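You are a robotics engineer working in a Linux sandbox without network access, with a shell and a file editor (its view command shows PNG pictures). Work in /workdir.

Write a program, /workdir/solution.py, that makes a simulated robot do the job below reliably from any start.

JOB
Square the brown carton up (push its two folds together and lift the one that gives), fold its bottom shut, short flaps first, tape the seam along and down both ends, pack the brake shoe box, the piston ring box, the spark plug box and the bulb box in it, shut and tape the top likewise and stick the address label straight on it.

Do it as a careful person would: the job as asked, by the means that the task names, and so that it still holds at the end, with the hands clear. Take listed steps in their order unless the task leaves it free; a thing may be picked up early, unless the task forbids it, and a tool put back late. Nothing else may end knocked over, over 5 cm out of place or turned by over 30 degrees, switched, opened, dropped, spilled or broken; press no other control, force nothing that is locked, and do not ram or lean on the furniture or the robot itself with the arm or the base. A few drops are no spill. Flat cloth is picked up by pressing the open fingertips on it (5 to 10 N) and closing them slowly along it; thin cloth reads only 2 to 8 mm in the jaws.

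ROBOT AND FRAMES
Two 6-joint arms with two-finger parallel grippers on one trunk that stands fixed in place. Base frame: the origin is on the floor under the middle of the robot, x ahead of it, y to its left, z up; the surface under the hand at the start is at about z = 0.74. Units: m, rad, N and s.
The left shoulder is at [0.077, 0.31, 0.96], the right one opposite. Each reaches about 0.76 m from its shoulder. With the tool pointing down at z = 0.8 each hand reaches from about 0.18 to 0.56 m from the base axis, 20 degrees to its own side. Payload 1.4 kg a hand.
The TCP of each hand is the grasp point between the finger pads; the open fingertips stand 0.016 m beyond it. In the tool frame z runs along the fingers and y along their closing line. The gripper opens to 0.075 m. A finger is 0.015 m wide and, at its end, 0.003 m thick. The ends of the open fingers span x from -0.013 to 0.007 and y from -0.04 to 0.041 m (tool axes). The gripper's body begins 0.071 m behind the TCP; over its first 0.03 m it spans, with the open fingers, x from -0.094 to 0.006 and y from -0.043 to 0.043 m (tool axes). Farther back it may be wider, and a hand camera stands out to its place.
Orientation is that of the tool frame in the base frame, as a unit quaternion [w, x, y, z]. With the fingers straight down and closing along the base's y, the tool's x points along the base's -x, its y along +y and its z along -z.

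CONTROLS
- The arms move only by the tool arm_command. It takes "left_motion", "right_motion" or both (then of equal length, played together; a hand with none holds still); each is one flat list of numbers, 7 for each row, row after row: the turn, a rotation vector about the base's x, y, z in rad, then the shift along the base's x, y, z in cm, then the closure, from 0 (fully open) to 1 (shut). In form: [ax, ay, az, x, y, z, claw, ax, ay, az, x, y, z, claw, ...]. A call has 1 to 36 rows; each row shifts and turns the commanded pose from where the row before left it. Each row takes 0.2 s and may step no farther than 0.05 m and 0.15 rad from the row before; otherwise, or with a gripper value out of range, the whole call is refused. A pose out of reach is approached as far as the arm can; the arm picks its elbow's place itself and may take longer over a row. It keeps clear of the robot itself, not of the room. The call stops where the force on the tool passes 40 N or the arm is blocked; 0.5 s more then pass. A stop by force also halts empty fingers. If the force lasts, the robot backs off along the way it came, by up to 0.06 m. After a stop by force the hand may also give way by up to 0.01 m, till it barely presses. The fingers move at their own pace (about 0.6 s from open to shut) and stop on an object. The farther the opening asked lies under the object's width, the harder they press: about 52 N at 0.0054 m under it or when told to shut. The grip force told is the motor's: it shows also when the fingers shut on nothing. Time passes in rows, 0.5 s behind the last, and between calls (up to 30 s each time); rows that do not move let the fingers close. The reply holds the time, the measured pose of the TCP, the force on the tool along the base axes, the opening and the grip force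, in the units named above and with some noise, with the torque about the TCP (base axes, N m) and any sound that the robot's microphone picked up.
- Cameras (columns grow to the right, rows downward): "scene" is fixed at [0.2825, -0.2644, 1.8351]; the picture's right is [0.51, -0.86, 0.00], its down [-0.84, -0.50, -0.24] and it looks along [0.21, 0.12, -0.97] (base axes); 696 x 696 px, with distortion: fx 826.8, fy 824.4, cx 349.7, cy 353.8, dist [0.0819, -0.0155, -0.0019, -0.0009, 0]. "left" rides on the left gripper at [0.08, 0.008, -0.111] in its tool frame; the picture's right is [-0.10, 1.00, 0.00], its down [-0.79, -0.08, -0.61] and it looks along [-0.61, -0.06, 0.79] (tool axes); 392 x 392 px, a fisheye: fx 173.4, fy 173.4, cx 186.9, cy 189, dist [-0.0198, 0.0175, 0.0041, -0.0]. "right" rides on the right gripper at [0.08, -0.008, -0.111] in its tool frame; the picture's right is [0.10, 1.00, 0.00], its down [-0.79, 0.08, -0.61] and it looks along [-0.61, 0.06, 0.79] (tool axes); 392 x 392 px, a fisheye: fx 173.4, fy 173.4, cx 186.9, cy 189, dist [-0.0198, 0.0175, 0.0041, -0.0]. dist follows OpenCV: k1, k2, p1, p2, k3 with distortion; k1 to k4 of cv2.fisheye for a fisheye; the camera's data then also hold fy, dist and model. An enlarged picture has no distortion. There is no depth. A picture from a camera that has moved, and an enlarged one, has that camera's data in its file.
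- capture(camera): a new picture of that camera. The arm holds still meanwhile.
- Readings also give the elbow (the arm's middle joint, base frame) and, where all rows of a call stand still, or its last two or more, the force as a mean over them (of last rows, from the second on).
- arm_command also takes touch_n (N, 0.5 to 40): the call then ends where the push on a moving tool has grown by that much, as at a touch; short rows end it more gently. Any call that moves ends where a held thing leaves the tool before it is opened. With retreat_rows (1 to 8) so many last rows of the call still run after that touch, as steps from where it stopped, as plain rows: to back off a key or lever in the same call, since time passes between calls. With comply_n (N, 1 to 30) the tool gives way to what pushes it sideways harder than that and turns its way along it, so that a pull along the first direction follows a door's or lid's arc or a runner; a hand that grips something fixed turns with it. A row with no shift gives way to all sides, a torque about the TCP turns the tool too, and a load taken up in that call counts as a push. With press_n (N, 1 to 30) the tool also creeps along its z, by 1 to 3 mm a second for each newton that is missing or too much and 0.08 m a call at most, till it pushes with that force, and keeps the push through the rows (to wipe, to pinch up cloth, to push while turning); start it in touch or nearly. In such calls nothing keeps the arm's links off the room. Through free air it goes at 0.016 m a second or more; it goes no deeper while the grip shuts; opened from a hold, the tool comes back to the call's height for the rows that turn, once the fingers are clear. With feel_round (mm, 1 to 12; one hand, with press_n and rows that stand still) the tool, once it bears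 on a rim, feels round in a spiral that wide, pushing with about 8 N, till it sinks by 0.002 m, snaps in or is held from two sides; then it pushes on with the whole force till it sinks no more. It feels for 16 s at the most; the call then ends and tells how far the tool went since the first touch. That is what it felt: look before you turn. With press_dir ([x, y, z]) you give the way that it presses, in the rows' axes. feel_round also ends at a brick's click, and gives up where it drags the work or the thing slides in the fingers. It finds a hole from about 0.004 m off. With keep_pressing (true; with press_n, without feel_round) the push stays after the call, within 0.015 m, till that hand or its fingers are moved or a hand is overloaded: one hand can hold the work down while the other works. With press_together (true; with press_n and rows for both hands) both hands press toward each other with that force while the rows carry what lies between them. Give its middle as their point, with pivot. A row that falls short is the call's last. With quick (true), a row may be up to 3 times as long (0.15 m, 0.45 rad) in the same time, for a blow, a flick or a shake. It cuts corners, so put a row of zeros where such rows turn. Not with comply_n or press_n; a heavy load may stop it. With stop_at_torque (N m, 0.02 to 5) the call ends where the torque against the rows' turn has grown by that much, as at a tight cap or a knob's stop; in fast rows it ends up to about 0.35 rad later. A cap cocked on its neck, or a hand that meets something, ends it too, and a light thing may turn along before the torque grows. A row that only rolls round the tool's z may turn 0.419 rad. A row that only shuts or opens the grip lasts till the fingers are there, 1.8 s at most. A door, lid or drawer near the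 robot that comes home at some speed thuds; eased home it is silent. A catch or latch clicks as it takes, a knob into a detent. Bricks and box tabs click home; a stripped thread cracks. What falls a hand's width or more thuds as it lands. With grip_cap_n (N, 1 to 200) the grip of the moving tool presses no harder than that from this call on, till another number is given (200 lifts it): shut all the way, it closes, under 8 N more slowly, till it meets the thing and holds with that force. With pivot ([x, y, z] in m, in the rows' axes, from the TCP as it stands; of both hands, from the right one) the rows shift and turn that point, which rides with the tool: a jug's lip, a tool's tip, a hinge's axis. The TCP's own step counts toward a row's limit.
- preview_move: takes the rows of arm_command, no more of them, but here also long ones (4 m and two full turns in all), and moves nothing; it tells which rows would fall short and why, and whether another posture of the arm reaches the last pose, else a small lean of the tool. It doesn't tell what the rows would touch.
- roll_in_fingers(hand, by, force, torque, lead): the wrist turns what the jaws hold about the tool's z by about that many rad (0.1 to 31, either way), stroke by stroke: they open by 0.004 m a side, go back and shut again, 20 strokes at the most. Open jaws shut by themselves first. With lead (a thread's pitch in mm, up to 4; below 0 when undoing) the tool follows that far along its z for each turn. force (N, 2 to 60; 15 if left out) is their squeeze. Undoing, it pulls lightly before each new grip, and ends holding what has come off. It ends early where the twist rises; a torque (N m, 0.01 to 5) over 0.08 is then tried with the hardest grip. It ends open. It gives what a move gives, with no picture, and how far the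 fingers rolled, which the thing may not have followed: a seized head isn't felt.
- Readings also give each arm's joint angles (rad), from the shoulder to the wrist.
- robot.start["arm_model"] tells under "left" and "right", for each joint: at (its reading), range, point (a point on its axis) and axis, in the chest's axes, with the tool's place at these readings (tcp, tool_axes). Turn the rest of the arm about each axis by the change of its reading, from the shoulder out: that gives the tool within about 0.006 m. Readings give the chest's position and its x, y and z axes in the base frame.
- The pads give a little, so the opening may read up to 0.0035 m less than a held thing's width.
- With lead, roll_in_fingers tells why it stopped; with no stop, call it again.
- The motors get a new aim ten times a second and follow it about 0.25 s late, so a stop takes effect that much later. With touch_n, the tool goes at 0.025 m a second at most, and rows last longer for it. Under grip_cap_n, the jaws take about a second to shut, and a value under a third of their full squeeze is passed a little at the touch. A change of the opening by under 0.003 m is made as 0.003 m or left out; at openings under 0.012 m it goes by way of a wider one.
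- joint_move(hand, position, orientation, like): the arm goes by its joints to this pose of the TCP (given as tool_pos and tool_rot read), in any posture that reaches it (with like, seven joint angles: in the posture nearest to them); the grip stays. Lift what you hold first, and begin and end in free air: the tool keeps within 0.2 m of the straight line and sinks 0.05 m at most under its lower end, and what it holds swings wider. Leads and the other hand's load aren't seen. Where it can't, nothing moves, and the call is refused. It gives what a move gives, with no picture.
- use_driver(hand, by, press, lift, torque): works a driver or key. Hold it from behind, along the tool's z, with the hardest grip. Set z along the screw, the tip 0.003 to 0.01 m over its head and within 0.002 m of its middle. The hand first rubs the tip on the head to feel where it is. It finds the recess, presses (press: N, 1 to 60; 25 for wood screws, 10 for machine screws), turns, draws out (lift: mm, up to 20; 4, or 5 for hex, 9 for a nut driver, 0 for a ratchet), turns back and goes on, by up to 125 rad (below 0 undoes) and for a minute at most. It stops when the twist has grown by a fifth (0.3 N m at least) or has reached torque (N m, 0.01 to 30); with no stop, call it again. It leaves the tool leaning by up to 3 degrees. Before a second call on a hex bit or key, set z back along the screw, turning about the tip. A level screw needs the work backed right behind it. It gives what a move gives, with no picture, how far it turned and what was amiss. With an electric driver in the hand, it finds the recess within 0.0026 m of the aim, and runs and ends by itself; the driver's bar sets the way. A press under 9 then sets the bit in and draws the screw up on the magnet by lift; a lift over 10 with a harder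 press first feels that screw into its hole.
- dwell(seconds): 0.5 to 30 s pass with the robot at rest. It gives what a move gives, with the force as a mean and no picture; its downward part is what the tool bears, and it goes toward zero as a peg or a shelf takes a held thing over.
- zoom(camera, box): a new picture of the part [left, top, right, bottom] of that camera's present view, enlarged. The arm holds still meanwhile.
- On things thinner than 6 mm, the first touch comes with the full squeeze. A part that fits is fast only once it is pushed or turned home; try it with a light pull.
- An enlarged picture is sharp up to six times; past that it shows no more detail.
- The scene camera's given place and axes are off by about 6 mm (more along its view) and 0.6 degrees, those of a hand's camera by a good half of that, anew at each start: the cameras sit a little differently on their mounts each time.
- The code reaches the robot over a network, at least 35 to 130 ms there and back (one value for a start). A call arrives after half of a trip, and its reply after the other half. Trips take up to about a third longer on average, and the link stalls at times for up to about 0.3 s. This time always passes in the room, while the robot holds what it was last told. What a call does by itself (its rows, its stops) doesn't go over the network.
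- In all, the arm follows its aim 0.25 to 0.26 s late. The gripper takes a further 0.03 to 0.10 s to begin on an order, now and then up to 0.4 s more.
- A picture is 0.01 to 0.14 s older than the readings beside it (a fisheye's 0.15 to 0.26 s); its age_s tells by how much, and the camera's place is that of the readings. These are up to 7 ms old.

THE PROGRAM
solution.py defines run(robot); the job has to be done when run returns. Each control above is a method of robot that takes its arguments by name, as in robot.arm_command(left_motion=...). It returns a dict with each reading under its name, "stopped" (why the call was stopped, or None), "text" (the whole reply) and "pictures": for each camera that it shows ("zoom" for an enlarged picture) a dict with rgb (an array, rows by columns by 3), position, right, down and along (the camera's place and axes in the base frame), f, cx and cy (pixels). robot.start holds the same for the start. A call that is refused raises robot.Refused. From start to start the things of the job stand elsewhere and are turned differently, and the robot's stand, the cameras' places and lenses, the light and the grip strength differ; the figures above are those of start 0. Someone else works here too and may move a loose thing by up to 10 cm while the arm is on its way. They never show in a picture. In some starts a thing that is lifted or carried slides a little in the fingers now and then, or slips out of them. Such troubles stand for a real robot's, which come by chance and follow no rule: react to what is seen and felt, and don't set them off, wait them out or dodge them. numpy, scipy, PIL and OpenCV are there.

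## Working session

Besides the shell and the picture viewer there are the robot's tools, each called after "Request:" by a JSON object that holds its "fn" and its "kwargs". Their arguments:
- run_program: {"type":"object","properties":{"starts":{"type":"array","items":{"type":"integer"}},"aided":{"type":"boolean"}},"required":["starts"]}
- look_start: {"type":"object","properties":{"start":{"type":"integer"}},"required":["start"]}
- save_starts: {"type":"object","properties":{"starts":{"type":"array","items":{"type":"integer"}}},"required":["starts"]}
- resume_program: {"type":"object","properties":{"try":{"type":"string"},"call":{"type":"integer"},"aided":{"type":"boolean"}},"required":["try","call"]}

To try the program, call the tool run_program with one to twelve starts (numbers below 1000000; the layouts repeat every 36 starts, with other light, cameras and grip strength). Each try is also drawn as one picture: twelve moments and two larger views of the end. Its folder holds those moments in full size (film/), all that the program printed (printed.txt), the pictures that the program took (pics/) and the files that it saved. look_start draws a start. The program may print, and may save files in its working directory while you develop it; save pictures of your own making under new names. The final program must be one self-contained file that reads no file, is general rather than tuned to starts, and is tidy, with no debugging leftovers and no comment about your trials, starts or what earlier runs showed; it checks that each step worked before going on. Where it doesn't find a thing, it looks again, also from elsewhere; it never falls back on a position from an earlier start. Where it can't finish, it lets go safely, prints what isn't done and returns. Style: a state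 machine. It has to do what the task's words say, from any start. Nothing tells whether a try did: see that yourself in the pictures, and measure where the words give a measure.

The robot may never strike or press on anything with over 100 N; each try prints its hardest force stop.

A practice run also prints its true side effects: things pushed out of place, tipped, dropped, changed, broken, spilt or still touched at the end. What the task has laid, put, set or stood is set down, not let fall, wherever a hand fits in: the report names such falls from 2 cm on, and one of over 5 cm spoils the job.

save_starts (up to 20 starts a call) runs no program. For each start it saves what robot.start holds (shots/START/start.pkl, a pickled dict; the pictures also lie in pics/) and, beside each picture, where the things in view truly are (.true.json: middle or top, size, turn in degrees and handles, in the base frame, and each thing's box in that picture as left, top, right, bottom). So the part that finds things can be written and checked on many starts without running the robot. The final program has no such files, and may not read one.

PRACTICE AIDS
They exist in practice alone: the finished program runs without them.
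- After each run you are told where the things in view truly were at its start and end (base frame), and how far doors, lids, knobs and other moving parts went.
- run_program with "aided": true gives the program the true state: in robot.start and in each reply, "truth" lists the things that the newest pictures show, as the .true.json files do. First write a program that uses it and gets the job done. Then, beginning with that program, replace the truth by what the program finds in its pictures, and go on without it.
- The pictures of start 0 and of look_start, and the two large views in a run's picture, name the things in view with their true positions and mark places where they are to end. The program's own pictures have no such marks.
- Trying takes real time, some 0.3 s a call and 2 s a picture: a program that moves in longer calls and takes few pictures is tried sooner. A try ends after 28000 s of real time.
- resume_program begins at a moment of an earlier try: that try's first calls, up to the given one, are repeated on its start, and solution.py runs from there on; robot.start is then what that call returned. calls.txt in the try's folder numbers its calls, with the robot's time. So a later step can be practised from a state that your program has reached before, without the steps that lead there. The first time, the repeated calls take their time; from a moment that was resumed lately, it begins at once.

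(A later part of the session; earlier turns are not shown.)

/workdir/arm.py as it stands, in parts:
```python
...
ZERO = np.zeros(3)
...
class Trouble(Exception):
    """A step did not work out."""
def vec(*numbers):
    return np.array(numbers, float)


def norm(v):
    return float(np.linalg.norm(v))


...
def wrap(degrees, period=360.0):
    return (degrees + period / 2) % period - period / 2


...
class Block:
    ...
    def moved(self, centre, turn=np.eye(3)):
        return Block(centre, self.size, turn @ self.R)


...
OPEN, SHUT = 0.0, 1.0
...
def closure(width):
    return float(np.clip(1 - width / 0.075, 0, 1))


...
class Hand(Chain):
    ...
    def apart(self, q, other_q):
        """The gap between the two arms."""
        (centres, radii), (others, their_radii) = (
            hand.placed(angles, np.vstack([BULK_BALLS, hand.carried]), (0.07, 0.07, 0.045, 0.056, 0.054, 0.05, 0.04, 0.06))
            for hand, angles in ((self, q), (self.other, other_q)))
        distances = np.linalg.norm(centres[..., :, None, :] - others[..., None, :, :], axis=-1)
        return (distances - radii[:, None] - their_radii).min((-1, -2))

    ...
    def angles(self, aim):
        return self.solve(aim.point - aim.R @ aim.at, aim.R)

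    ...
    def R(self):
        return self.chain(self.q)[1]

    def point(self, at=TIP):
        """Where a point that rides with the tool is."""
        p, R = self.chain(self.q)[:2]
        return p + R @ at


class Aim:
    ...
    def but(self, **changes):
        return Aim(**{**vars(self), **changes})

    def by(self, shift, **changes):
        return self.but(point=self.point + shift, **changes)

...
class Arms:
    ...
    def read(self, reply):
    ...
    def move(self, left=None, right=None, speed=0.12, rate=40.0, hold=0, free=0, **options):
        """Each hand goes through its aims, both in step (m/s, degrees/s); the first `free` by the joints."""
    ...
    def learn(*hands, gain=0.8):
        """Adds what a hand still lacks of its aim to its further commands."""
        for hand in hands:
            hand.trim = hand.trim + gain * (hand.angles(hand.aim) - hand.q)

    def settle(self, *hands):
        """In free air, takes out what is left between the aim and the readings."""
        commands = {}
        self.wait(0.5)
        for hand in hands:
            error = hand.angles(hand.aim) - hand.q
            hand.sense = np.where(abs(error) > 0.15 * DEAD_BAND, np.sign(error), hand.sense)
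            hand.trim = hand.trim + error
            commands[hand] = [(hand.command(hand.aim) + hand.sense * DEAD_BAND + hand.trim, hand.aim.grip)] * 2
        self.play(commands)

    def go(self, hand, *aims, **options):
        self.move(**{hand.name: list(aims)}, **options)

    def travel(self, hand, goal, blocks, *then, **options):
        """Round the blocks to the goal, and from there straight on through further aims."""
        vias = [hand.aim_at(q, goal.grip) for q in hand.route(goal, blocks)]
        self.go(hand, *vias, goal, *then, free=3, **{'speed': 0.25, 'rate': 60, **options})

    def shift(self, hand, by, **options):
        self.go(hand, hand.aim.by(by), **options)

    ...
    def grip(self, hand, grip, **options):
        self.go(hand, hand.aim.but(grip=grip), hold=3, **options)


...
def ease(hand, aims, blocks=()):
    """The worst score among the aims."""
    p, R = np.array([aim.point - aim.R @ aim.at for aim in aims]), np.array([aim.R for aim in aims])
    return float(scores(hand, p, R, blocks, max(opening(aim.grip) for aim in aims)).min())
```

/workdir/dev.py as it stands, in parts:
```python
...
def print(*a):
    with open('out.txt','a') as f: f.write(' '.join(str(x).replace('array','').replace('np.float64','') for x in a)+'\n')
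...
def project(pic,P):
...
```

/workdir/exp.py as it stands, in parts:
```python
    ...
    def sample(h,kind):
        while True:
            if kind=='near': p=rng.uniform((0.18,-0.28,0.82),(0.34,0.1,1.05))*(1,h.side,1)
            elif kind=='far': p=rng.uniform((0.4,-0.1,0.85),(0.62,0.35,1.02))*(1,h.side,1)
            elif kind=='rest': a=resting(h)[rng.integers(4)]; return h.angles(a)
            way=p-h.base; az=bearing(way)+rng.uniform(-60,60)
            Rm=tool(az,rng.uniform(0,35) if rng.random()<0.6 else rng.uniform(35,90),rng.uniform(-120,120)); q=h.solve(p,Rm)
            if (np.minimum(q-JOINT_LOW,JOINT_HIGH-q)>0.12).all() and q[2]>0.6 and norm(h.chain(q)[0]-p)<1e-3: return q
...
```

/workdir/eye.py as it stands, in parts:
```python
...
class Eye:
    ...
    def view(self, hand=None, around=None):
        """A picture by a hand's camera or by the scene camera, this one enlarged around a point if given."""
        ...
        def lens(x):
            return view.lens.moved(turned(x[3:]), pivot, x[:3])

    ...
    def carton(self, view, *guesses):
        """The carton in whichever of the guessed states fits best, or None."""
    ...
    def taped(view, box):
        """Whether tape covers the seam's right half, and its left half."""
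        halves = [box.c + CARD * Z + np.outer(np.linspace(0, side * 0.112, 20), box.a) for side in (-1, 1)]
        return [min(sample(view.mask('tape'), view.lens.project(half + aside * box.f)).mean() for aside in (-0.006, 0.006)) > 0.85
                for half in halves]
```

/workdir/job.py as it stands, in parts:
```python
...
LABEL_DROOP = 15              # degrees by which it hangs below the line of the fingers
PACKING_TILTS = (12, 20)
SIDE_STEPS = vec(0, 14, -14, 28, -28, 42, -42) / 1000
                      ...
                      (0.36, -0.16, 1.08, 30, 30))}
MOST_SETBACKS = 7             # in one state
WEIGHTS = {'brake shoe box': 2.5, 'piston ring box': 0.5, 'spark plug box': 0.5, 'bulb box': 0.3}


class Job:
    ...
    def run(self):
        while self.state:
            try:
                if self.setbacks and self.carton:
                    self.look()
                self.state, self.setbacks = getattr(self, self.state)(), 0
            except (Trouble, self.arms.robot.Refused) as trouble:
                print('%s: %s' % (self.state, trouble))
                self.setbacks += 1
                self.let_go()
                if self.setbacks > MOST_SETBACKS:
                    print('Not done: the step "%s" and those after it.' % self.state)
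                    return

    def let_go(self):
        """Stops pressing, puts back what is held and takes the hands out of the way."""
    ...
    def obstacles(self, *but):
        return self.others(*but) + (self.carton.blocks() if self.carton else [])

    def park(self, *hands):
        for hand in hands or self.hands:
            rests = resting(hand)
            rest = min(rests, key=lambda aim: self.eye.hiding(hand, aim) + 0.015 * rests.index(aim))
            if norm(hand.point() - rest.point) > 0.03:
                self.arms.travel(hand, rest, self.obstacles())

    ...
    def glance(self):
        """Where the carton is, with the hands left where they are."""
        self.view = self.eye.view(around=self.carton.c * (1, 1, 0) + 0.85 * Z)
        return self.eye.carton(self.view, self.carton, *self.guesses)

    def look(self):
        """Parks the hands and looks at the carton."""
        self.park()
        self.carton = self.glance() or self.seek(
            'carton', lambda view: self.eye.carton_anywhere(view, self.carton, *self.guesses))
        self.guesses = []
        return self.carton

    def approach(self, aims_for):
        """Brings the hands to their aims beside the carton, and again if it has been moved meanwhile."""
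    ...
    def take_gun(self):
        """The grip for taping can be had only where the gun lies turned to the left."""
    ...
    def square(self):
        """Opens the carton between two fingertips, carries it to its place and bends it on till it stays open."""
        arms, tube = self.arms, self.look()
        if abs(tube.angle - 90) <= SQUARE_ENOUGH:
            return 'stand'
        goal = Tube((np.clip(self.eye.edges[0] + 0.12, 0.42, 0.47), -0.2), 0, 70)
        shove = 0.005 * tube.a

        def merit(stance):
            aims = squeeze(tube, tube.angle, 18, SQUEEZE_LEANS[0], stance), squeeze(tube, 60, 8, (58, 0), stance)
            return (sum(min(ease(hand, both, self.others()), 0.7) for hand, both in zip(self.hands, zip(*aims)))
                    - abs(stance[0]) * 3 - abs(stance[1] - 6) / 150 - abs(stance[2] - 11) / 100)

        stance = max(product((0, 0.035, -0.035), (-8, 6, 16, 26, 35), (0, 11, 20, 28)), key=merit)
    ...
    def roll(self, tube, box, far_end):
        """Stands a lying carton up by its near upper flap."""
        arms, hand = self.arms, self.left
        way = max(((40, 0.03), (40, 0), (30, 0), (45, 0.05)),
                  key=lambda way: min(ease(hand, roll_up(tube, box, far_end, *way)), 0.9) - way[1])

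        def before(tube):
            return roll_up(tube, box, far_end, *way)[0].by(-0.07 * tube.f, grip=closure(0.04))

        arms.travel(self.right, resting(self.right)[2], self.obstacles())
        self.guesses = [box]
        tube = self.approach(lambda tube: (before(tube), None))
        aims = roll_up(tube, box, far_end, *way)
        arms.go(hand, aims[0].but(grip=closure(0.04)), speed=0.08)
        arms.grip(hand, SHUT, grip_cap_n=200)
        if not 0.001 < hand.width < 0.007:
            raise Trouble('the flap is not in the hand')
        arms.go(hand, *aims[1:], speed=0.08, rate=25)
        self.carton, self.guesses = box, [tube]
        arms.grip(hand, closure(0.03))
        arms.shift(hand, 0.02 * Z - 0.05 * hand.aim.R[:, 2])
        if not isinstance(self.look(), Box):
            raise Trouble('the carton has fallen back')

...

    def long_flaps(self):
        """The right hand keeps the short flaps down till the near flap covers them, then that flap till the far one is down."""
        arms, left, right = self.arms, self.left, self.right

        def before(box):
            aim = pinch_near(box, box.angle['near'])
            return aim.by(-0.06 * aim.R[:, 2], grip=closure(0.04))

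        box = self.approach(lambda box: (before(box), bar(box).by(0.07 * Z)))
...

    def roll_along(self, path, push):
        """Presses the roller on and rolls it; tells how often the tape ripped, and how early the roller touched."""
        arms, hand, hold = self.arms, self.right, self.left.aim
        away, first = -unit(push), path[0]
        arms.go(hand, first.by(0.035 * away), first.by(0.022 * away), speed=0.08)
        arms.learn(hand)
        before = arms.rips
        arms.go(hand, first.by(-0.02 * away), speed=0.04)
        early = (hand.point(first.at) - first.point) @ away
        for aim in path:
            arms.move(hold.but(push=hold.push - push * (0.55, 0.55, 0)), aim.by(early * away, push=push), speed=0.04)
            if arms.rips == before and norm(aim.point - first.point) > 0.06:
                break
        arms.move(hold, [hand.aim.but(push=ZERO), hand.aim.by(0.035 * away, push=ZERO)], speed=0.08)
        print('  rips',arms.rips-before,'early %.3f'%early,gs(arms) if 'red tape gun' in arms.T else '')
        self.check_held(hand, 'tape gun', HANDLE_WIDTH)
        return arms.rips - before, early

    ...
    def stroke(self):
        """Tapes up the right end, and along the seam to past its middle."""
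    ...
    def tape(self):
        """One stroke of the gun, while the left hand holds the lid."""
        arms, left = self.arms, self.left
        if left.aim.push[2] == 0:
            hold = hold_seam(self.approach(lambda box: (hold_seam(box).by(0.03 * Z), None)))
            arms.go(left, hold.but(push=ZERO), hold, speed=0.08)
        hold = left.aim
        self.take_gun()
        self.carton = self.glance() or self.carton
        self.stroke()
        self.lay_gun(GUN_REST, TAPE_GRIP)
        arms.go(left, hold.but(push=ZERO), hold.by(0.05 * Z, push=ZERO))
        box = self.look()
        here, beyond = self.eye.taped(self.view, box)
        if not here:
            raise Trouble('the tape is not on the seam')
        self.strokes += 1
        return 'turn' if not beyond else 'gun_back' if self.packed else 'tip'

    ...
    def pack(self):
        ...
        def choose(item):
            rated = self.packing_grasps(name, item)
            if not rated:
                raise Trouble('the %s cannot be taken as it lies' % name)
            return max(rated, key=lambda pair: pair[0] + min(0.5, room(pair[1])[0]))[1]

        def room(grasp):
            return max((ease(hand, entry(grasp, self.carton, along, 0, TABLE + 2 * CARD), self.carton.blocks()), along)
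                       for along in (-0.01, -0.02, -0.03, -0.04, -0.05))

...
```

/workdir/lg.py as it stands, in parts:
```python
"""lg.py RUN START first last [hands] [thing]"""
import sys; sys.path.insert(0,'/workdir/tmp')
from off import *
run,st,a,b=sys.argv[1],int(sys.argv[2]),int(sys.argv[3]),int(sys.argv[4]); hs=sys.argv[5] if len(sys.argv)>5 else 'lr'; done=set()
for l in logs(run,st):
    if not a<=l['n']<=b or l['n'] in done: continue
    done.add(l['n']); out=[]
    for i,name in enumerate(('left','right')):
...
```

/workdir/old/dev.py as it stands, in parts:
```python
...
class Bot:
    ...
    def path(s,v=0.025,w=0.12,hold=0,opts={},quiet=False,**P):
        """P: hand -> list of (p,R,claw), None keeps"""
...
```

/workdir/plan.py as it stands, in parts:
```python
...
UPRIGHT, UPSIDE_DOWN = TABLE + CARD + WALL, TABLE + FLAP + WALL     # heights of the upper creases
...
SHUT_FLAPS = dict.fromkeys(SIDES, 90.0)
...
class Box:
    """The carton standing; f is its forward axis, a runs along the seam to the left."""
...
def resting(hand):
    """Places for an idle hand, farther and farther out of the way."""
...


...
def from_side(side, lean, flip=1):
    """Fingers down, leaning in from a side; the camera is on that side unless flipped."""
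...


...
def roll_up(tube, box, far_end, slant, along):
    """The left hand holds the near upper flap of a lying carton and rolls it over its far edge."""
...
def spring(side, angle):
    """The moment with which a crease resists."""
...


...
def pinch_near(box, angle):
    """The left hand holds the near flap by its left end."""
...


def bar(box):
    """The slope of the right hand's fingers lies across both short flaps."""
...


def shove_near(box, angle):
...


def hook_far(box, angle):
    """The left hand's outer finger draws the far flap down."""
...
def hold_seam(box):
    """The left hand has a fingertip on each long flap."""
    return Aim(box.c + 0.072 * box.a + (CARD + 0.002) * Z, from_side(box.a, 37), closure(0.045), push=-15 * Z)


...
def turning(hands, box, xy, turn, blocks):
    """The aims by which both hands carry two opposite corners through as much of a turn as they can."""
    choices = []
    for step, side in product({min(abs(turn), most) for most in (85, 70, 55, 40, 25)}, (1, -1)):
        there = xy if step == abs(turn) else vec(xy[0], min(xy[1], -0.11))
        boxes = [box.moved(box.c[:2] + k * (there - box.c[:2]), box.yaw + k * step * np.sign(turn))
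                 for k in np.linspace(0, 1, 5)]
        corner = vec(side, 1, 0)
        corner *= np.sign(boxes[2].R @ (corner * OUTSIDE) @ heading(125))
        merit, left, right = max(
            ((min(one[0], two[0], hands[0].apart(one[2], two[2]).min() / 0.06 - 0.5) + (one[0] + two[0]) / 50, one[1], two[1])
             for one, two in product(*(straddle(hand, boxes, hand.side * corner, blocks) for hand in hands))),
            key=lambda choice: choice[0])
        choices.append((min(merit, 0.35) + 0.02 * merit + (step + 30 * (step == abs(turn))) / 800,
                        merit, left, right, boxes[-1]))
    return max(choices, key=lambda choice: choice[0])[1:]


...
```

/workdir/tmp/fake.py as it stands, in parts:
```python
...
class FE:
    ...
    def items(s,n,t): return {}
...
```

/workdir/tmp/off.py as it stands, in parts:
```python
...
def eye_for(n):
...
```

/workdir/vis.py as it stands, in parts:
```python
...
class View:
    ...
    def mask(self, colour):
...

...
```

```bash
cd /workdir && cat eye.py; grep -l "held thing left" runs/*/out.txt | tr '\n' ' '
```

```text
from vis import *

# --------------------------------------------------------------------------
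# Finding the things
# --------------------------------------------------------------------------
COLOURS = {**dict(zip(ITEMS, ('red', 'blue', 'yellow', 'green'))), 'label': 'white', 'carton': 'card'}
FLAW_SPREAD = np.r_[np.radians((0.8, 0.8, 0.8, 3, 2, 3)), [0.015] * 3, np.radians([0.3] * 3)]
MOUNT_SPREAD = np.r_[[0.006] * 3, np.radians([0.6] * 3)]
FINGER_HULL = np.array([(-0.015, -0.002, 0.019), (0.009, -0.002, 0.019), (0.009, 0.005, 0.019), (-0.015, 0.005, 0.019),
                        (0.009, -0.002, -0.071), (0.009, 0.03, -0.06), (-0.09, -0.002, -0.065), (-0.09, 0.03, -0.065)])
PALM_HULL = np.array(list(product((-0.09, 0.014), (-0.055, 0.055), (-0.062, -0.09, -0.12, -0.2))))
CAMERA_HULL = np.array(list(product((0.0, 0.105), (-0.03, 0.03), (-0.08, -0.15))))
SPOKES = np.array([unit(way) for way in product((-1, 0, 1), repeat=3) if any(way)])


def placed(thing, x):
    """A thing as it lies on the table, with another x, y and yaw."""
    if isinstance(thing, Block):
        return Block(vec(x[0], x[1], thing.centre[2]), thing.size, rot(Z, x[2]))
    return thing.moved(x[:2], x[2])


def place_of(thing):
    return vec(*thing.centre[:2], bearing(thing.R[:, 0])) if isinstance(thing, Block) else vec(*thing.c[:2], thing.yaw)


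def blocks_of(thing):
    return [thing] if isinstance(thing, Block) else thing.blocks()


def feeder(label):
    return lying(label.centre + 0.026 * label.R[:, 0], bearing(label.R[:, 0]), FEEDER)


def gun_parts(gun):
    """The red parts: the handle, and the hub of the roll as a star of strips."""
    hub = gun.centre + gun.R @ HUB
    return [Block(gun.centre + gun.R @ (-0.0935, HANDLE[1], 0), (0.12, HANDLE_WIDTH, 0.028), gun.R)] + [
        Block(hub, (2 * HUB_RADIUS * cos(11.25), 2 * HUB_RADIUS * sin(11.25), 0), rot(Z, angle))
        for angle in np.arange(0, 180, 22.5)]


class Eye:
    """Finds things by their colours and outlines, with cameras whose true places it works out first."""

    def __init__(self, arms):
        self.arms = arms
        self.mounts = dict.fromkeys(('scene', 'left', 'right'), np.zeros(6))    # shift and turn, in the lens's axes
        self.scene = Lens(arms.robot.start['pictures']['scene'])
        self.edges = None             # the table's near and left edge

    # ---- pictures --------------------------------------------------------
    @staticmethod
    def true_lens(told, mount, hand=None, chain=None, q=None):
        lens = told.moved(turned(told.R @ mount[3:]), told.position, told.R @ mount[:3])
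        if hand:
            (p, R), (true_p, true_R) = hand.told.chain(q)[:2], chain.chain(q)[:2]
            lens = lens.moved(true_R @ R.T, p, true_p - p)
        return lens

    def view(self, hand=None, around=None):
        """A picture by a hand's camera or by the scene camera, this one enlarged around a point if given."""
        camera = hand.name if hand else 'scene'
        if hand:
            self.arms.wait(0.8)
        if around is None:
            picture = self.arms.read(self.arms.robot.capture(camera=camera))['pictures'][camera]
        else:
            half = min(340, 0.3 * self.scene.scale(around))
            middle = np.clip(self.scene.project(around), half, 695 - half)
            box = [int(edge) for edge in (*(middle - half), *(middle + half))]
            picture = self.arms.read(self.arms.robot.zoom(camera=camera, box=box))['pictures']['zoom']
        told = Lens(picture)
        view = View(picture['rgb'], self.true_lens(told, self.mounts[camera], hand, hand, hand and hand.q))
        view.taken = told, hand, hand and hand.q
        for arm in self.arms.hands:
            self.blot(view, arm, arm is hand)
        return view

    @staticmethod
    def blot(view, hand, own):
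        """Marks where an arm hides the room."""
        p, R, joints, _ = hand.chain(hand.q)
        hulls = [(FINGER_HULL + hand.width / 2 * Y) * (1, side, 1) for side in (1, -1)] + [PALM_HULL]
        hulls += [ball[:3] + ball[3] * SPOKES for ball in hand.carried] + [CAMERA_HULL] * (not own)
        hulls = [p + hull @ R.T for hull in hulls]
        if not own:
            links = np.vstack([joints[1:5], p + R @ (-0.044, 0, -0.166)])
            hulls += [np.vstack([a + 0.058 * SPOKES, b + 0.058 * SPOKES]) for a, b in zip(links, links[1:])]
        for hull in hulls:
            if own or ((hull - view.lens.position) @ view.lens.R[:, 2]).min() > 0:
                view.paint(view.hidden, hull)

    def hiding(self, hand, aim):
        """The share of the working area that an arm would hide from the scene camera."""
        points = np.array(list(product(np.arange(0.22, 0.72, 0.04), np.arange(-0.42, 0.36, 0.04), (TABLE, 0.95))))
        p, _, joints, _ = hand.chain(hand.angles(aim))
        links = np.vstack([joints[1:5], p])
        rays = points - self.scene.position
        arm = np.linspace(links[:-1], links[1:], 5).reshape(-1, 1, 3) - self.scene.position
        return np.mean(np.linalg.norm(np.cross(arm, rays), axis=-1).min(0) < 0.07 * np.linalg.norm(rays, axis=1))

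    @staticmethod
    def fit(view, model, colour, start, spread):
        """Brings a model's outline on to the one in the picture; it has to be near it already."""
        reach = np.clip(0.008 * view.lens.scale(model(start)[0].centre), 4, 9)
        x, (outline,) = adjust(lambda x: [(view, view.lens, model(x), colour, ())], start, spread,
                               (reach, 0.6 * reach, 3, 2.5))
        return x, outline

    # ---- the cameras' true places ------------------------------------------
    @staticmethod
    def sightings(view, lens, things, before):
        return [(view, lens, blocks_of(thing), COLOURS[name], before[name]) for name, thing in things.items()]

    def align(self, view, things, before):
        """The outlines of known things in a picture of a hand that may be some degrees off."""
        _, hand, q = view.taken
        pivot, marks = hand.chain(q)[0], []
        for name, thing in things.items():
            inside = [block.centre + (k * CORNERS * block.size) @ block.R.T for block in blocks_of(thing)
                      for k in ((0.9, 0.6) if name == 'carton' else (0.5,))]
            marks.append((cv2.GaussianBlur(view.evidence(COLOURS[name]), (0, 0), 2), np.vstack(inside)))

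        def lens(x):
            return view.lens.moved(turned(x[3:]), pivot, x[:3])

        def worth(x):
            return sum(sample(image, lens(x).project(points)).mean() for image, points in marks) - 12 * x @ x

        start = max((np.r_[ZERO, turn] for turn in product(np.radians(np.arange(-9, 10, 2.25)), repeat=3)), key=worth)
        return adjust(lambda x: self.sightings(view, lens(x), things, before), start, np.repeat((0.02, 0.1), 3), (10, 7, 4, 2.5))[1]

    def calibrate(self, views, things):
        """Fits the flaws of the arms, the mounts of the cameras and the things' places to all the pictures at once."""
        def in_front(view):
            solids = [things[name] for name in ITEMS if name in things] + [feeder(things[name]) for name in things if name == 'label']
            return {name: [solid for solid in solids if name == 'carton' or name != 'label'
                           and norm(solid.centre - view.lens.position) < norm(thing.centre - view.lens.position)]
                    for name, thing in things.items()}

        used, outlines = [], []
        for view in views:
            before = in_front(view)
            found = (self.align(view, things, before) if view.taken[1]
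                     else [Outline(*sighting, 3) for sighting in self.sightings(view, view.lens, things, before)])
            if sum(outline.met > 0.5 and len(outline.offsets) > 6 for outline in found) >= 2:
                used, outlines = used + [(view, before)], outlines + found
        if min(sum(view.taken[1] is hand for view, _ in used) for hand in self.arms.hands) < 5:
            raise Trouble('the hands see too little to find their true places')

        def split(x):
            return dict(zip(self.mounts, x[:18].reshape(3, 6))), dict(zip(self.arms.hands, x[18:42].reshape(2, 12)))

        def scene(x):
            (mounts, flaws), sightings = split(x), []
            chains = {hand: Chain(hand.side, flaws[hand]) for hand in flaws}
            moved = {name: placed(things[name], place) for name, place in zip(things, x[42:].reshape(-1, 3))}
            for view, before in used:
                told, hand, q = view.taken
                lens = self.true_lens(told, mounts[hand.name if hand else 'scene'], hand, chains.get(hand), q)
                sightings += self.sightings(view, lens, moved, before)
            return sightings

        start = np.r_[np.zeros(42), np.ravel([place_of(thing) for thing in things.values()])]
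        spread = np.r_[MOUNT_SPREAD, np.tile(0.55 * MOUNT_SPREAD, 2), np.tile(FLAW_SPREAD, 2), np.tile((0.05, 0.05, 10), len(things))]
        x, _ = adjust(scene, start, spread, (40, 8, 2), outlines)
        self.mounts, flaws = split(x)
        for hand in flaws:
            hand.amend(flaws[hand])
        self.report = x, [np.concatenate([o.errors(*s[1:3]) for o, s in zip(outlines, scene(x)) if s[0] is view]) for view, _ in used]

    # ---- things ----------------------------------------------------------
    def table(self, view):
        cells = np.uint8(view.map(view.mask('table'), TABLE, (0.17, -0.6), (1.0, 0.7)) > 0.5)
        cells = cv2.morphologyEx(cells, cv2.MORPH_OPEN, np.ones((7, 7), np.uint8))
        near = np.argmax(cells.sum(1) > 40)
        columns = cells[near:near + 150].sum(0)
        left = len(columns) - np.argmax(columns[::-1] > 0.4 * np.percentile(columns[400:475], 80))
        self.edges = max(0.2, 0.17 + CELL * near), -0.6 + CELL * left

    def region(self, right):
        return vec(self.edges[0] - 0.05, right), vec(0.9, self.edges[1] + 0.03)

    def find(self, view, name, shapes, region):
        """The best fit of any of the shapes on any large patch of the thing's colour, or None."""
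        colour, found = COLOURS[name], []
        for shape in shapes:
            patches = view.patches(colour, shape.centre[2] + shape.size[2] / 4, *region)
            for patch in [patch for patch in patches if 0.3 < patch.size[:2].prod() / shape.size[:2].prod() < 4][:2]:
                for turn in (0, 90):
                    x, worth = view.match(lambda x: [placed(shape, x)], colour, place_of(patch) + turn * Z, (0.004, 0.004, 8), 3)
                    block = placed(shape, x)
                    around = view.share([Block(block.centre, block.size + (0.08, 0.08, 0), block.R)], colour)
                    if view.share([block], colour) > max(0.55, 1.7 * around) and x[1] < self.edges[1]:
                        found.append((worth * (1 if shape is shapes[0] else 0.88), shape, x))
        if not found:
            return None
        _, shape, x = max(found, key=lambda entry: entry[0])
        x, outline = self.fit(view, lambda x: [placed(shape, x)], colour, x, vec(0.02, 0.02, 20))
        return placed(shape, x) if outline.met > 0.55 else None

    def item(self, view, name, carton):
        """An item that lies on any of its faces, on the table or on the flat carton."""
        def lying_at(under):
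            shapes = [lying(ZERO, 0, ITEMS[name][order], under) for order in ([0, 1, 2], [0, 2, 1], [1, 2, 0])]
            return self.find(view, name, shapes, self.region(-0.42))

        item = lying_at(TABLE)
        if item and isinstance(carton, Tube) and min(block.distance(item.centre) for block in carton.blocks()) < item.size[2] / 2:
            return lying_at(TABLE + 2 * CARD)
        return item

    def item_again(self, view, name, item):
        """An item near where it was, with its axes named as they were."""
        found = self.find(view, name, [item], (item.centre[:2] - 0.17, item.centre[:2] + 0.17))
        if not found:
            return item if view.share([item], COLOURS[name]) > 0.6 else None
        turn = wrap(place_of(found)[2] - place_of(item)[2], 90 if item.size[0] - item.size[1] < 0.004 else 180)
        return item.moved(found.centre, rot(Z, turn))

    @staticmethod
    def inside(view, name, box):
        """Whether an item shows in the open carton."""
        hollow = Block(box.c - WALL / 2 * Z, (SHORT, LONG, WALL), box.R)
        return view.share([hollow], COLOURS[name]) > 0.01

    def label(self, view):
        """The label on its feeder, with x away from the robot."""
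        label = self.find(view, 'label', [lying(ZERO, 0, LABEL, TABLE + FEEDER[2])], self.region(-0.2))
        return label and placed(label, vec(*label.centre[:2], wrap(place_of(label)[2], 180)))

    def label_near(self, view, label):
        """The label about where it is thought to be, in the hand or on the lid, or None."""
        def model(x):
            return [label.moved(label.centre + (*x[:2], 0), rot(Z, x[2]))]

        x, _ = view.match(model, 'white', ZERO, (0.008, 0.008, 8))
        x, outline = self.fit(view, model, 'white', x, vec(0.01, 0.01, 10))
        return model(x)[0] if outline.met > 0.4 and view.share(model(x), 'white') > 0.5 else None

    def leaflet(self, view, label):
        """A block round the leaflet, which stands across the back of the table."""
        for rim in view.rims('white', TABLE, (self.edges[0] + 0.3, -0.8), (self.edges[0] + 0.62, 0.3))[:1]:
            if label:
                rim = rim[~hides(Block(label.centre, LABEL + 0.03, label.R), view.lens.position, np.insert(rim, 2, TABLE, 1))]
            if len(rim) > 300:
                hull = cv2.convexHull(rim)[:, 0]
                hull = np.insert(hull[hull[:, 0] < hull[:, 0].min() + 0.13], 2, 0.87, 1)
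                ends = min(zip(hull, np.roll(hull, 1, 0)), key=lambda ends: 3 * (ends[0] + ends[1])[0] - abs(ends[0] - ends[1])[1])
                R = rot(Z, wrap(bearing(ends[0] - ends[1]) + 90, 180))
                foot = (hull - ends[0]) @ R
                low, high = np.sort(foot[foot[:, 0] < 0.03, 1])[[0, -1]]
                return Block(ends[0] + R @ (0.1, (low + high) / 2, 0), (0.2, high - low, 0.27), R)
        return None

    def carton_anywhere(self, view, *states):
        """The carton in one of these states, wherever it has got to."""
        for patch in view.patches('card', TABLE + 0.05, (self.edges[0] - 0.12, -0.62), (self.edges[0] + 0.44, 0.3))[:1]:
            return self.carton(view, *(state.moved(patch.centre, state.yaw + turn) for state in states for turn in (0, 40, -40)))
        return None

    def overview(self, view):
        """Whatever shows of the things as they lie at first."""
        self.table(view)
        carton = self.carton_anywhere(view, Tube(ZERO, 0, 2))
        things = {name: self.item(view, name, carton) for name in ITEMS}
        label = self.label(view)
        things.update(label=label, carton=carton, leaflet=self.leaflet(view, label))
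        return {name: thing for name, thing in things.items() if thing}

    def gun(self, view):
        found = []
        for patch in view.patches('red', TABLE + 0.04, (self.edges[0] - 0.1, -0.9), (0.8, -0.1))[:3]:
            hub = patch.size[1] > 0.045
            for turn in range(0, 360, 45 if hub else 180):
                yaw = place_of(patch)[2] + turn
                xy = patch.centre - rot(Z, yaw) @ (HUB if hub else (-0.0935, HANDLE[1], 0))
                found.append(view.match(lambda x: gun_parts(lying(x, x[2], GUN)), 'red', vec(*xy[:2], yaw), (0.008, 0.008, 8), 3))
        if not found:
            return None
        x = max(found, key=lambda entry: entry[1])[0]
        x, outline = self.fit(view, lambda x: gun_parts(lying(x, x[2], GUN)), 'red', x, vec(0.02, 0.02, 20))
        parts = gun_parts(lying(x, x[2], GUN))
        return lying(x, x[2], GUN) if min(view.share(parts[:1], 'red'), view.share(parts[1:], 'red')) > 0.6 else None

    def carton(self, view, *guesses):
        """The carton in whichever of the guessed states fits best, or None."""
        def state(guess, x):
            return placed(guess, x).bent(x[3]) if len(x) > 3 else placed(guess, x)

        found = []
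        for guess in guesses:
            free = isinstance(guess, Tube) and not guess.shut and guess.angle > 5
            for trial in [guess] + [guess.bent(angle) for angle in (2, 15, 30, 45, 60, 72, 110) if free]:
                x, worth = view.match(lambda x: placed(trial, x).blocks(), 'card', place_of(trial), (0.016, 0.016, 6))
                doubt = 0.01 * (trial is not guess) + 0.6 * min(norm(x[:2] - trial.c[:2]), 0.06)
                found.append((worth * (1 - doubt), placed(trial, x), x, free and trial.angle > 5))
        _, guess, x, free = max(found, key=lambda entry: entry[0])
        if isinstance(guess, Box):
            guess = self.flaps(view, guess)
        x = np.r_[x, guess.angle] if free else x
        x, outline = self.fit(view, lambda x: state(guess, x).blocks(), 'card', x, vec(0.01, 0.01, 5, 2)[:len(x)])
        carton = state(guess, x)
        self.quality = outline.met, view.share(carton.blocks(), 'card')
        if outline.met < 0.2 or view.share(carton.blocks(), 'card') < 0.55:
            return None
        return self.flaps(view, carton) if isinstance(carton, Box) else carton

    @staticmethod
    def flaps(view, box):
        """The carton with its upper flaps at the angles where their free edges show."""
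        light = cv2.GaussianBlur(np.log(view.rgb.sum(2)), (0, 0), 0.8)
        found = box.moved(box.c, box.yaw)
        for index, side in enumerate(SIDES):
            if box.angle[side] >= 90:
                continue
            across = np.cross(Z, box.out(side)) * (SHORT if index < 2 else LONG)
            angles = np.arange(-30, 100, 1.5)
            points = np.array([box.on(side, angle, FLAP, -CARD / 2) for angle in angles])[:, None]
            points = points + np.linspace(-0.42, 0.42, 25)[:, None] * across
            pixels = view.lens.project(points)
            step = unit((pixels[0, -1] - pixels[0, 0])[::-1] * (1, -1)) * 0.0025 * view.lens.scale(box.c)
            seen = sample(view.hidden, pixels, 0, 1) == 0
            for block in [block for i, block in enumerate(box.blocks()) if i != 2 * index + 1]:
                seen &= ~hides(block, view.lens.position, points + 0.004 * Z)
            contrast = np.minimum(abs(sample(light, pixels + step) - sample(light, pixels - step)), 0.4)
            worth = (contrast * seen).sum(1) / (seen.sum(1) + 4)
            found.angle[side] = angles[np.argmax((worth + 0.02) * (1 + 2 * np.exp(-((angles - box.angle[side]) / 20) ** 2)))]
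        return found

    @staticmethod
    def taped(view, box):
        """Whether tape covers the seam's right half, and its left half."""
        halves = [box.c + CARD * Z + np.outer(np.linspace(0, side * 0.112, 20), box.a) for side in (-1, 1)]
        return [min(sample(view.mask('tape'), view.lens.project(half + aside * box.f)).mean() for aside in (-0.006, 0.006)) > 0.85
                for half in halves]
runs/103_start26/out.txt 
```

```bash
cd /workdir && python3 - <<'E'
p=open('plan.py').read()
p=p.replace("""    for step, side in product({min(abs(turn), most) for most in (85, 70, 55, 40, 25)}, (1, -1)):
        there = xy if step == abs(turn) else vec(xy[0], min(xy[1], -0.11))
""","""    for step, side in product({min(abs(turn), most) for most in (85, 70, 55, 40, 25, 14)}, (1, -1)):
        there = xy if step == abs(turn) else vec(min(xy[0], 0.425), -0.11)
""")
p=p.replace("hands[0].apart(one[2], two[2]).min() / 0.06 - 0.5)","hands[0].apart(one[2], two[2]).min() / 0.06 - 0.7)")
p=p.replace("choices.append((min(merit, 0.35) + 0.02 * merit + (step + 30 * (step == abs(turn))) / 800,","choices.append((min(merit, 0.3) + 0.02 * merit + (step + 30 * (step == abs(turn))) / 1000,")
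open('plan.py','w').write(p)
a=open('arm.py').read()
a=a.replace("""            hand.trim = hand.trim + gain * (hand.angles(hand.aim) - hand.q)
""","""            hand.trim = hand.trim + gain * (hand.angles(hand.aim) - hand.q)
""")
a=a.replace("""            error = hand.angles(hand.aim) - hand.q
            hand.sense""","""            error = np.clip(hand.angles(hand.aim) - hand.q, -0.04, 0.04)
            hand.sense""")
open('arm.py','w').write(a)
E
cat > tmp/t25.py <<'E'
"""dry run of the turns"""
import sys; sys.path.insert(0,'/workdir/tmp')
from off import *
e=eye_for(0); H=e.arms.hands; rng=np.random.default_rng(0)
for rim,start,y0,xy,y1 in ((UPSIDE_DOWN,(0.385,-0.11),15,(0.41,-0.11),5),(UPSIDE_DOWN,(0.42,-0.11),18,(0.42,-0.11),5),(UPSIDE_DOWN,(0.45,-0.06),18,(0.45,-0.09),5),(UPSIDE_DOWN,(0.44,-0.12),33,(0.43,-0.13),5),(UPSIDE_DOWN,(0.46,-0.08),8,(0.45,-0.14),5),
      (UPRIGHT,(0.385,-0.075),19,(0.385,-0.075),19),(UPRIGHT,(0.45,-0.04),19,(0.45,-0.04),19),(UPRIGHT,(0.46,-0.05),30,(0.43,-0.09),19)):
    box=Box(start,y0,rim,SHUT_FLAPS); o=[]; t0=time.time()
    for _ in range(8):
        turn=wrap(180+y1-box.yaw+60)-60
        if abs(turn)<5 and norm(box.c[:2]-xy)<0.018: break
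        m,l,r,there=turning(H,box,vec(*xy),turn,[]); o.append('%.0f(%.2f)'%(there.yaw-box.yaw,m))
        if m<-0.1: break
        box=there.moved(there.c[:2]+rng.normal(size=2)*0.006,there.yaw+0.08*(box.yaw-there.yaw)*rng.random())
    print(start,y0,*o,'%.0fs'%(time.time()-t0))
E
python3 tmp/t25.py
```

```text
(0.385, -0.11) 15 -70(0.63) -14(0.63) -85(0.48) -26(0.63) 4s
(0.42, -0.11) 18 -70(0.63) -14(0.63) -85(0.24) -29(0.63) 4s
(0.45, -0.06) 18 -70(0.62) -14(0.63) -85(0.14) -31(0.63) 4s
(0.44, -0.12) 33 -85(0.62) -14(0.63) -14(0.09) -70(0.55) -36(0.63) 5s
(0.46, -0.08) 8 -70(0.41) -85(0.27) -31(0.62) 3s
(0.385, -0.075) 19 -70(0.69) -40(0.63) -55(0.69) -19(0.69) 3s
(0.45, -0.04) 19 -70(0.63) -25(0.63) -70(0.62) -24(0.69) 3s
(0.46, -0.05) 30 -85(0.62) -25(0.63) -70(0.63) -17(0.69) 4s
```

```bash
cd /workdir && for s in 0 2 11 17 18 26 33; do for n in $(grep -A30 "^== long_flaps" runs/103_start$s/out.txt | grep "^== tape" | awk '{print substr($3,2)}' | head -1); do echo "-- $s"; python3 lg.py 103 $s $((n-7)) $((n-1)) lr | sed 's/ w[0-9]* / /g; s/ p F/ F/g; s/ F\[[^]]*\]//g; s/ lb=.*//' | cut -c1-140 | awk 'NR==1||NR==3||NR==5||NR==7'; done; done; n=$(grep "^== tape" runs/103_start33/out.txt | sed -n 3p | awk '{print substr($3,2)}'); python3 lg.py 103 33 $((n-8)) $((n-1)) lr | sed 's/ w[0-9]* / /g; s/ p F/ F/g; s/ F\[[^]]*\]//g' | cut -c1-150
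```

```text
-- 0
#167 l[463 -17 981] e[6 -1 -8] p[-4 -1 -1] r[372 -151 922] e[-16 -7 -12] p[0 0 -18] C [412 -114 876] y15 p0 bb=10 fb=90
#169 l[438 -16 979] e[9 7 3] p[-5 -1 -5] r[360 -154 921] e[-28 -10 -13] p[0 0 -18] C [398 -114 876] y17 p0 bb=14 fb=90 ft=10
#171 l[397 -27 936] e[-14 1 -12] p[-2 -1 -9] r[358 -154 920] e[-30 -10 -13] p[0 0 -18] C [396 -115 875] y18 p1 bb=82 fb=90 ft=12
#173 l[383 -29 927] e[-5 11 -6] p[0 0 -15] r[386 -145 984] e[-2 0 0] C [405 -111 876] y18 p0 bb=90 fb=90 ft=4?
-- 2
#208 l[462 -17 979] e[11 2 -10] p[-4 -1 -1] r[380 -163 924] e[-17 -8 -10] p[0 0 -18] C [419 -106 876] y23 p0 bb=11 fb=90
#210 l[426 -18 978] e[3 12 2] p[-5 -2 -5] r[363 -168 920] e[-34 -14 -14] p[0 0 -18] C [398 -107 874] y28 p1 bb=13 fb=90 ft=17
#212 l[394 -36 931] e[-12 0 -17] p[-2 -1 -9] r[363 -168 920] e[-34 -14 -14] p[0 0 -18] C [398 -107 874] y29 p1 bb=90 fb=90 ft=17
#214 l[381 -41 930] e[-3 10 -3] p[0 0 -15] r[396 -155 987] e[-1 -1 3] C [406 -103 876] y28 p1 bb=90 fb=90 ft=10?
-- 11
#199 l[433 2 978] e[2 1 -11] p[-4 -1 -1] r[349 -138 922] e[-19 -8 -12] p[0 0 -18] C [387 -91 876] y18 p0 bb=10 fb=90 ft=5
#201 l[407 -4 978] e[4 3 3] p[-5 -1 -5] r[331 -145 918] e[-37 -15 -16] p[0 0 -18] C [368 -97 874] y18 p1 bb=12 fb=90 ft=17
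#203 l[402 -8 961] e[17 4 13] p[-2 -1 -9] r[331 -145 918] e[-37 -15 -16] p[0 0 -18] C [368 -97 874] y18 p1 bb=22 fb=90 ft=17
#205 l[392 -5 930] e[29 20 -3] p[0 0 -15] r[360 -131 982] e[-8 -1 -2] C [368 -97 874] y18 p1 bb=10 bt=-3 fb=52 ft=17?
-- 17
#228 l[462 -36 988] e[24 -10 -2] p[-4 -1 -1] r[351 -155 921] e[-17 -1 -13] p[0 0 -18] C [418 -121 876] y14 p0 bb=11 fb=90
#230 l[414 -33 979] e[5 0 3] p[-5 -1 -5] r[332 -160 920] e[-36 -6 -14] p[0 0 -18] C [396 -120 875] y14 p1 th92 bb=32 bt=-2 fb=90 ft=12
#232 l[373 -29 939] e[-18 8 -9] p[-2 -1 -9] r[334 -159 920] e[-33 -5 -14] p[0 0 -18] C [398 -119 875] y14 p1 th92 bb=81 fb=90 ft=11
#234 l[367 -28 926] e[-1 21 -7] p[0 0 -15] r[367 -148 984] e[-1 5 0] C [417 -114 876] y14 p0 th92 bb=90 bt=10 fb=88
-- 18
#236 l[461 9 981] e[7 5 -8] p[-4 -1 -1] r[373 -133 922] e[-16 -7 -12] p[0 0 -18] C [406 -102 876] y17 p0 bb=10 fb=90
#238 l[432 7 979] e[6 11 4] p[-5 -1 -5] r[359 -136 921] e[-30 -10 -13] p[0 0 -18] C [389 -103 875] y21 p1 bb=14 fb=90 ft=13
#240 l[405 -9 944] e[-4 -1 -4] p[-2 -1 -9] r[353 -139 919] e[-36 -13 -15] p[0 0 -18] C [383 -106 874] y21 p1 bb=65 fb=90 ft=17
#242 l[400 -7 934] e[15 14 1] p[0 0 -15] r[389 -124 986] e[0 2 2] C [401 -99 876] y21 p0 bb=77 bt=4 fb=79 ft=4?
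-- 26
#231 l[435 -16 983] e[6 -2 -6] p[-4 -1 -1] r[348 -152 922] e[-17 -7 -11] p[0 0 -18] C [389 -107 876] y17 p0 bb=11 fb=90
#233 l[408 -18 979] e[7 4 4] p[-5 -1 -5] r[337 -155 921] e[-28 -10 -13] p[0 0 -18] C [377 -108 876] y18 p0 th92 bb=23 fb=90 ft=7
#235 l[377 -26 941] e[-6 1 -7] p[-2 -1 -9] r[337 -156 921] e[-28 -11 -13] p[0 0 -18] C [377 -108 876] y18 p0 th92 bb=78 fb=90 ft=7
#237 l[357 -30 929] e[-3 10 -4] p[0 0 -15] r[364 -143 986] e[0 2 2] C [380 -108 876] y18 p0 th92 bb=90 fb=90 ft=3?
-- 33
#219 l[415 -20 983] e[3 0 -6] p[-4 -1 -1] r[331 -158 922] e[-14 -7 -12] p[0 0 -18] C [372 -108 876] y17 p0 bb=11 fb=90 ft=3
#221 l[394 -24 981] e[11 4 6] p[-5 -1 -5] r[322 -161 921] e[-24 -10 -13] p[0 0 -18] C [360 -110 876] y17 p0 bb=15 fb=90 ft=9
#223 l[356 -33 937] e[-10 0 -11] p[-2 -1 -9] r[322 -161 921] e[-24 -10 -13] p[0 0 -18] C [360 -110 876] y18 p0 bb=81 fb=90 ft=9
#225 l[338 -36 927] e[-4 10 -6] p[0 0 -15] r[345 -150 987] e[-1 1 3] C [364 -109 876] y18 p0 bb=90 fb=90 ft=5?
#514 l[443 9 904] e[-5 -1 -4] r[323 -153 838] e[-16 -12 -13] p[0 0 -18] C [365 -97 792] y199 p180 ft=90 lt=90 rt=90
#515 l[401 -8 901] e[4 -1 -6] p[-4 -1 -1] r[323 -153 838] e[-17 -12 -13] p[0 0 -18] C [365 -97 792] y199 p180 bt=12 ft=90 lt=90 rt=90
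#516 l[389 -9 903] e[6 3 1] p[-5 -2 -3] r[323 -153 838] e[-17 -12 -13] p[0 0 -18] C [365 -97 792] y199 p180 bt=20 ft=90 lt=90 rt=90
#517 l[376 -13 896] e[6 3 3] p[-5 -2 -5] r[323 -153 838] e[-17 -12 -13] p[0 0 -18] C [365 -97 792] y199 p180 bt=35 ft=90 lt=90 rt=90
#518 l[343 -20 872] e[-17 0 -8] p[-4 -1 -7] r[323 -153 838] e[-17 -12 -13] p[0 0 -18] C [365 -97 792] y199 p180 bt=69 ft=90 lt=90 rt=90
#519 l[338 -19 856] e[-15 3 -10] p[-2 -1 -9] r[323 -153 838] e[-17 -12 -13] p[0 0 -18] C [365 -97 792] y199 p180 bt=82 ft=90 lt=90 rt=90
#520 l[315 -24 843] e[-16 12 -7] p[0 0 -15] r[323 -153 838] e[-17 -12 -13] p[0 0 -18] C [365 -97 792] y199 p180 bt=90 ft=90 lt=90 rt=90
#521 l[315 -24 843] e[-16 12 -7] p[0 0 -15] r[341 -142 902] e[1 -2 1] C [365 -97 792] y199 p180 bt=90 ft=90 lt=90 rt=90
```

```bash
cd /workdir && python3 - <<'E'
j=open('job.py').read()
def rep(old,new,s=None):
    global j
    assert j.count(old)==1,(j.count(old),old)
    j=j.replace(old,new)
rep("PACKING_TILTS = (12, 20)","PACKING_TILTS = (20, 28)\nSPRUNG_OPEN = {'left': 85, 'right': 85, 'near': 52, 'far': 52}      # flaps that were folded and let go")
rep("MOST_SETBACKS = 7             # in one state\n","MOST_SETBACKS = 7             # in one state\nMOST_STEPS = 90               # in all\n")
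rep("""        while self.state:
            try:
                if self.setbacks and self.carton:
                    self.look()
                self.state, self.setbacks = getattr(self, self.state)(), 0
            except (Trouble, self.arms.robot.Refused) as trouble:
                print('%s: %s' % (self.state, trouble))
                self.setbacks += 1
                self.let_go()
                if self.setbacks > MOST_SETBACKS:
                    print('Not done: the step "%s" and those after it.' % self.state)
                    return
""","""        for _ in range(MOST_STEPS):
            try:
                if self.setbacks and self.carton:
                    self.look()
                self.state, self.setbacks = getattr(self, self.state)(), 0
            except (Trouble, self.arms.robot.Refused) as trouble:
                print('%s: %s' % (self.state, trouble))
                self.setbacks += 1
                self.let_go()
            if not self.state:
                return
            if self.setbacks > MOST_SETBACKS:
                break
        self.let_go()
        print('Not done: the step "%s" and those after it.' % self.state)
""")
# roll
rep("""        way = max(((40, 0.03), (40, 0), (30, 0), (45, 0.05)),
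                  key=lambda way: min(ease(hand, roll_up(tube, box, far_end, *way)), 0.9) - way[1])

        def before(tube):
            return roll_up(tube, box, far_end, *way)[0].by(-0.07 * tube.f, grip=closure(0.04))

        arms.travel(self.right, resting(self.right)[2], self.obstacles())
        self.guesses = [box]
        tube = self.approach(lambda tube: (before(tube), None))
""","""
        def before(tube, way):
            return roll_up(tube, box, far_end, *way)[0].by(-0.06 * tube.f, grip=closure(0.04))

        def merit(way):
            aims = [before(tube, way)] + roll_up(tube, box, far_end, *way)
            apart = hand.apart(np.array([hand.angles(aim) for aim in aims]), self.right.q).min()
            return min(ease(hand, aims), apart / 0.06 - 0.7, 0.6) - 3 * way[1] - abs(way[0] - 40) / 200

        arms.travel(self.right, resting(self.right)[2], self.obstacles())
        way, self.guesses = max(product((30, 40, 50, 60), (0, 0.03, 0.05)), key=merit), [box]
        tube = self.approach(lambda tube: (before(tube, way), None))
""")
rep("(np.clip(self.eye.edges[0] + 0.12, 0.42, 0.47), -0.2), 0, 70)","(np.clip(self.eye.edges[0] + 0.12, 0.44, 0.47), -0.2), 0, 70)")
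old=j[j.index("    def long_flaps(self):"):j.index("    def roll_along(")]
rep(old,'''    def fold_near(self):
        """The right hand keeps the short flaps down till the near flap covers them, and then takes that flap over."""
        arms, left, right = self.arms, self.left, self.right
        bare = self.carton.angle['near'] < 35

        def before(box):
            aim = pinch_near(box, box.angle['near'])
            return aim.by(-0.06 * aim.R[:, 2], grip=closure(0.04))

        def rolled(angle):
            return pinch_near(box, angle).but(push=-3 * Z, twist=0.6 * spring('near', angle) * box.a)

        box = self.approach(lambda box: (before(box), bar(box).by(0.07 * Z) if bare else None))
        arms.go(left, pinch_near(box, box.angle['near']).but(grip=closure(0.04)), speed=0.08)
        arms.grip(left, SHUT, grip_cap_n=200)
        if not 0.001 < left.width < 0.007:
            raise Trouble('the near flap is not in the hand')
        if bare:
            arms.go(right, bar(box).but(push=-2 * Z), speed=0.04)
            arms.go(left, *(rolled(angle) for angle in (15, 35, 55) if angle > box.angle['near']), rate=25)
            arms.go(right, right.aim.by(0.08 * Z, push=ZERO))
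        box.angle.update(near=72, left=90, right=90)
        arms.go(left, rolled(72), rate=25)
        arms.travel(right, shove_near(box, 72).by(0.04 * Z, push=ZERO), self.obstacles())
        arms.go(right, shove_near(box, 72), speed=0.04)
        arms.go(left, left.aim.by(0.004 * Z, push=ZERO, twist=ZERO, grip=closure(0.016)), hold=2)
        arms.shift(left, -0.07 * left.aim.R[:, 2])
        arms.go(right, shove_near(box, 90).but(push=-18 * Z), speed=0.04)
        if right.point()[2] > box.rim + 0.016:
            raise Trouble('the near flap does not go down')
        box.angle.update(near=90)

    def fold_far(self):
        """The left hand draws the far flap down, while the right one keeps the carton from following."""
        arms, left, right, box = self.arms, self.left, self.right, self.carton
        press, landed = right.aim, right.point()
        beyond = hook_far(box, min(box.angle['far'], 0)).by(0.035 * box.f, push=ZERO)
        arms.travel(left, beyond.by(0.05 * Z), self.obstacles(), beyond)
        for angle in (12, 22, 32, 45, 60, 75):
            hook = hook_far(box, angle)
            hook.push = hook.push * (angle > box.angle['far'])
            press = press.by(0.6 * (landed - right.point()) * (1, 1, 0))
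            arms.move(hook, press.but(push=press.push - hook.push * (1, 1, 0)), speed=0.05)
            arms.learn(left)
        left.trim = 0 * left.trim
        box.angle.update(far=90)
        arms.move(hold_seam(box), press.but(point=landed), speed=0.04)
        arms.go(right, right.aim.by(0.05 * Z, push=ZERO))
        if left.point()[2] > box.rim + 0.016:
            raise Trouble('the long flaps do not go down')

    def long_flaps(self):
        if self.carton.angle['near'] > 70:
            self.carton.angle = {side: min(angle, SPRUNG_OPEN[side]) for side, angle in self.carton.angle.items()}
            self.look()
        self.fold_near()
        self.fold_far()
        self.park(self.right)
        return 'tape'

''')
rep("""        if left.aim.push[2] == 0:
            hold = hold_seam(""","""        if left.aim.push[2] == 0:
            if max(self.eye.taped(self.view, self.carton)) < 0.4:
                return 'long_flaps'
            hold = hold_seam(""")
rep("""        self.take_gun()
        self.carton = self.glance() or self.carton
        self.stroke()
""","""        self.carton = self.glance() or self.carton
        if abs((left.point() - self.carton.c) @ self.carton.f) > 0.024:
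            raise Trouble('the left hand is not on the seam')
        self.take_gun()
        self.stroke()
""")
rep("""        here, beyond = self.eye.taped(self.view, box)
""","""        here, beyond = self.eye.taped(self.view, box) > 0.85
""")
rep("return max(rated, key=lambda pair: pair[0] + min(0.5, room(pair[1])[0]))[1]","return max(rated, key=lambda pair: pair[0] + 3 * min(0.3, room(pair[1])[0]))[1]")
open('job.py','w').write(j)
e=open('eye.py').read()
e=e.replace('''"""Whether tape covers the seam's right half, and its left half."""''','''"""The shares of the seam's right half and of its left half that tape covers."""''')
e=e.replace("""        return [min(sample(view.mask('tape'), view.lens.project(half + aside * box.f)).mean() for aside in (-0.006, 0.006)) > 0.85
                for half in halves]""","""        return np.min([[sample(view.mask('tape'), view.lens.project(half + aside * box.f)).mean() for half in halves]
                       for aside in (-0.006, 0.006)], axis=0)""")
open('eye.py','w').write(e)
p=open('plan.py').read()
p=p.replace("from_side(box.a, 37), closure(0.045), push=-15 * Z)","from_side(box.a, 37), closure(0.052), push=-16 * Z)")
open('plan.py','w').write(p)
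E
ls tmp/*.py | tr '\n' ' '; grep -l "shelf\|shelve" tmp/*.py
```

```text
tmp/camerr.py tmp/camerr2.py tmp/col.py tmp/col2.py tmp/errfit.py tmp/fake.py tmp/fitself.py tmp/lay.py tmp/off.py tmp/q.py tmp/study.py tmp/t.py tmp/t1.py tmp/t10.py tmp/t11.py tmp/t12.py tmp/t2.py tmp/t20.py tmp/t21.py tmp/t22.py tmp/t23.py tmp/t24.py tmp/t25.py tmp/t3.py tmp/t4.py tmp/t5.py tmp/t6.py tmp/t7.py tmp/t8.py tmp/t9.py tmp/fake.py
tmp/t6.py
```

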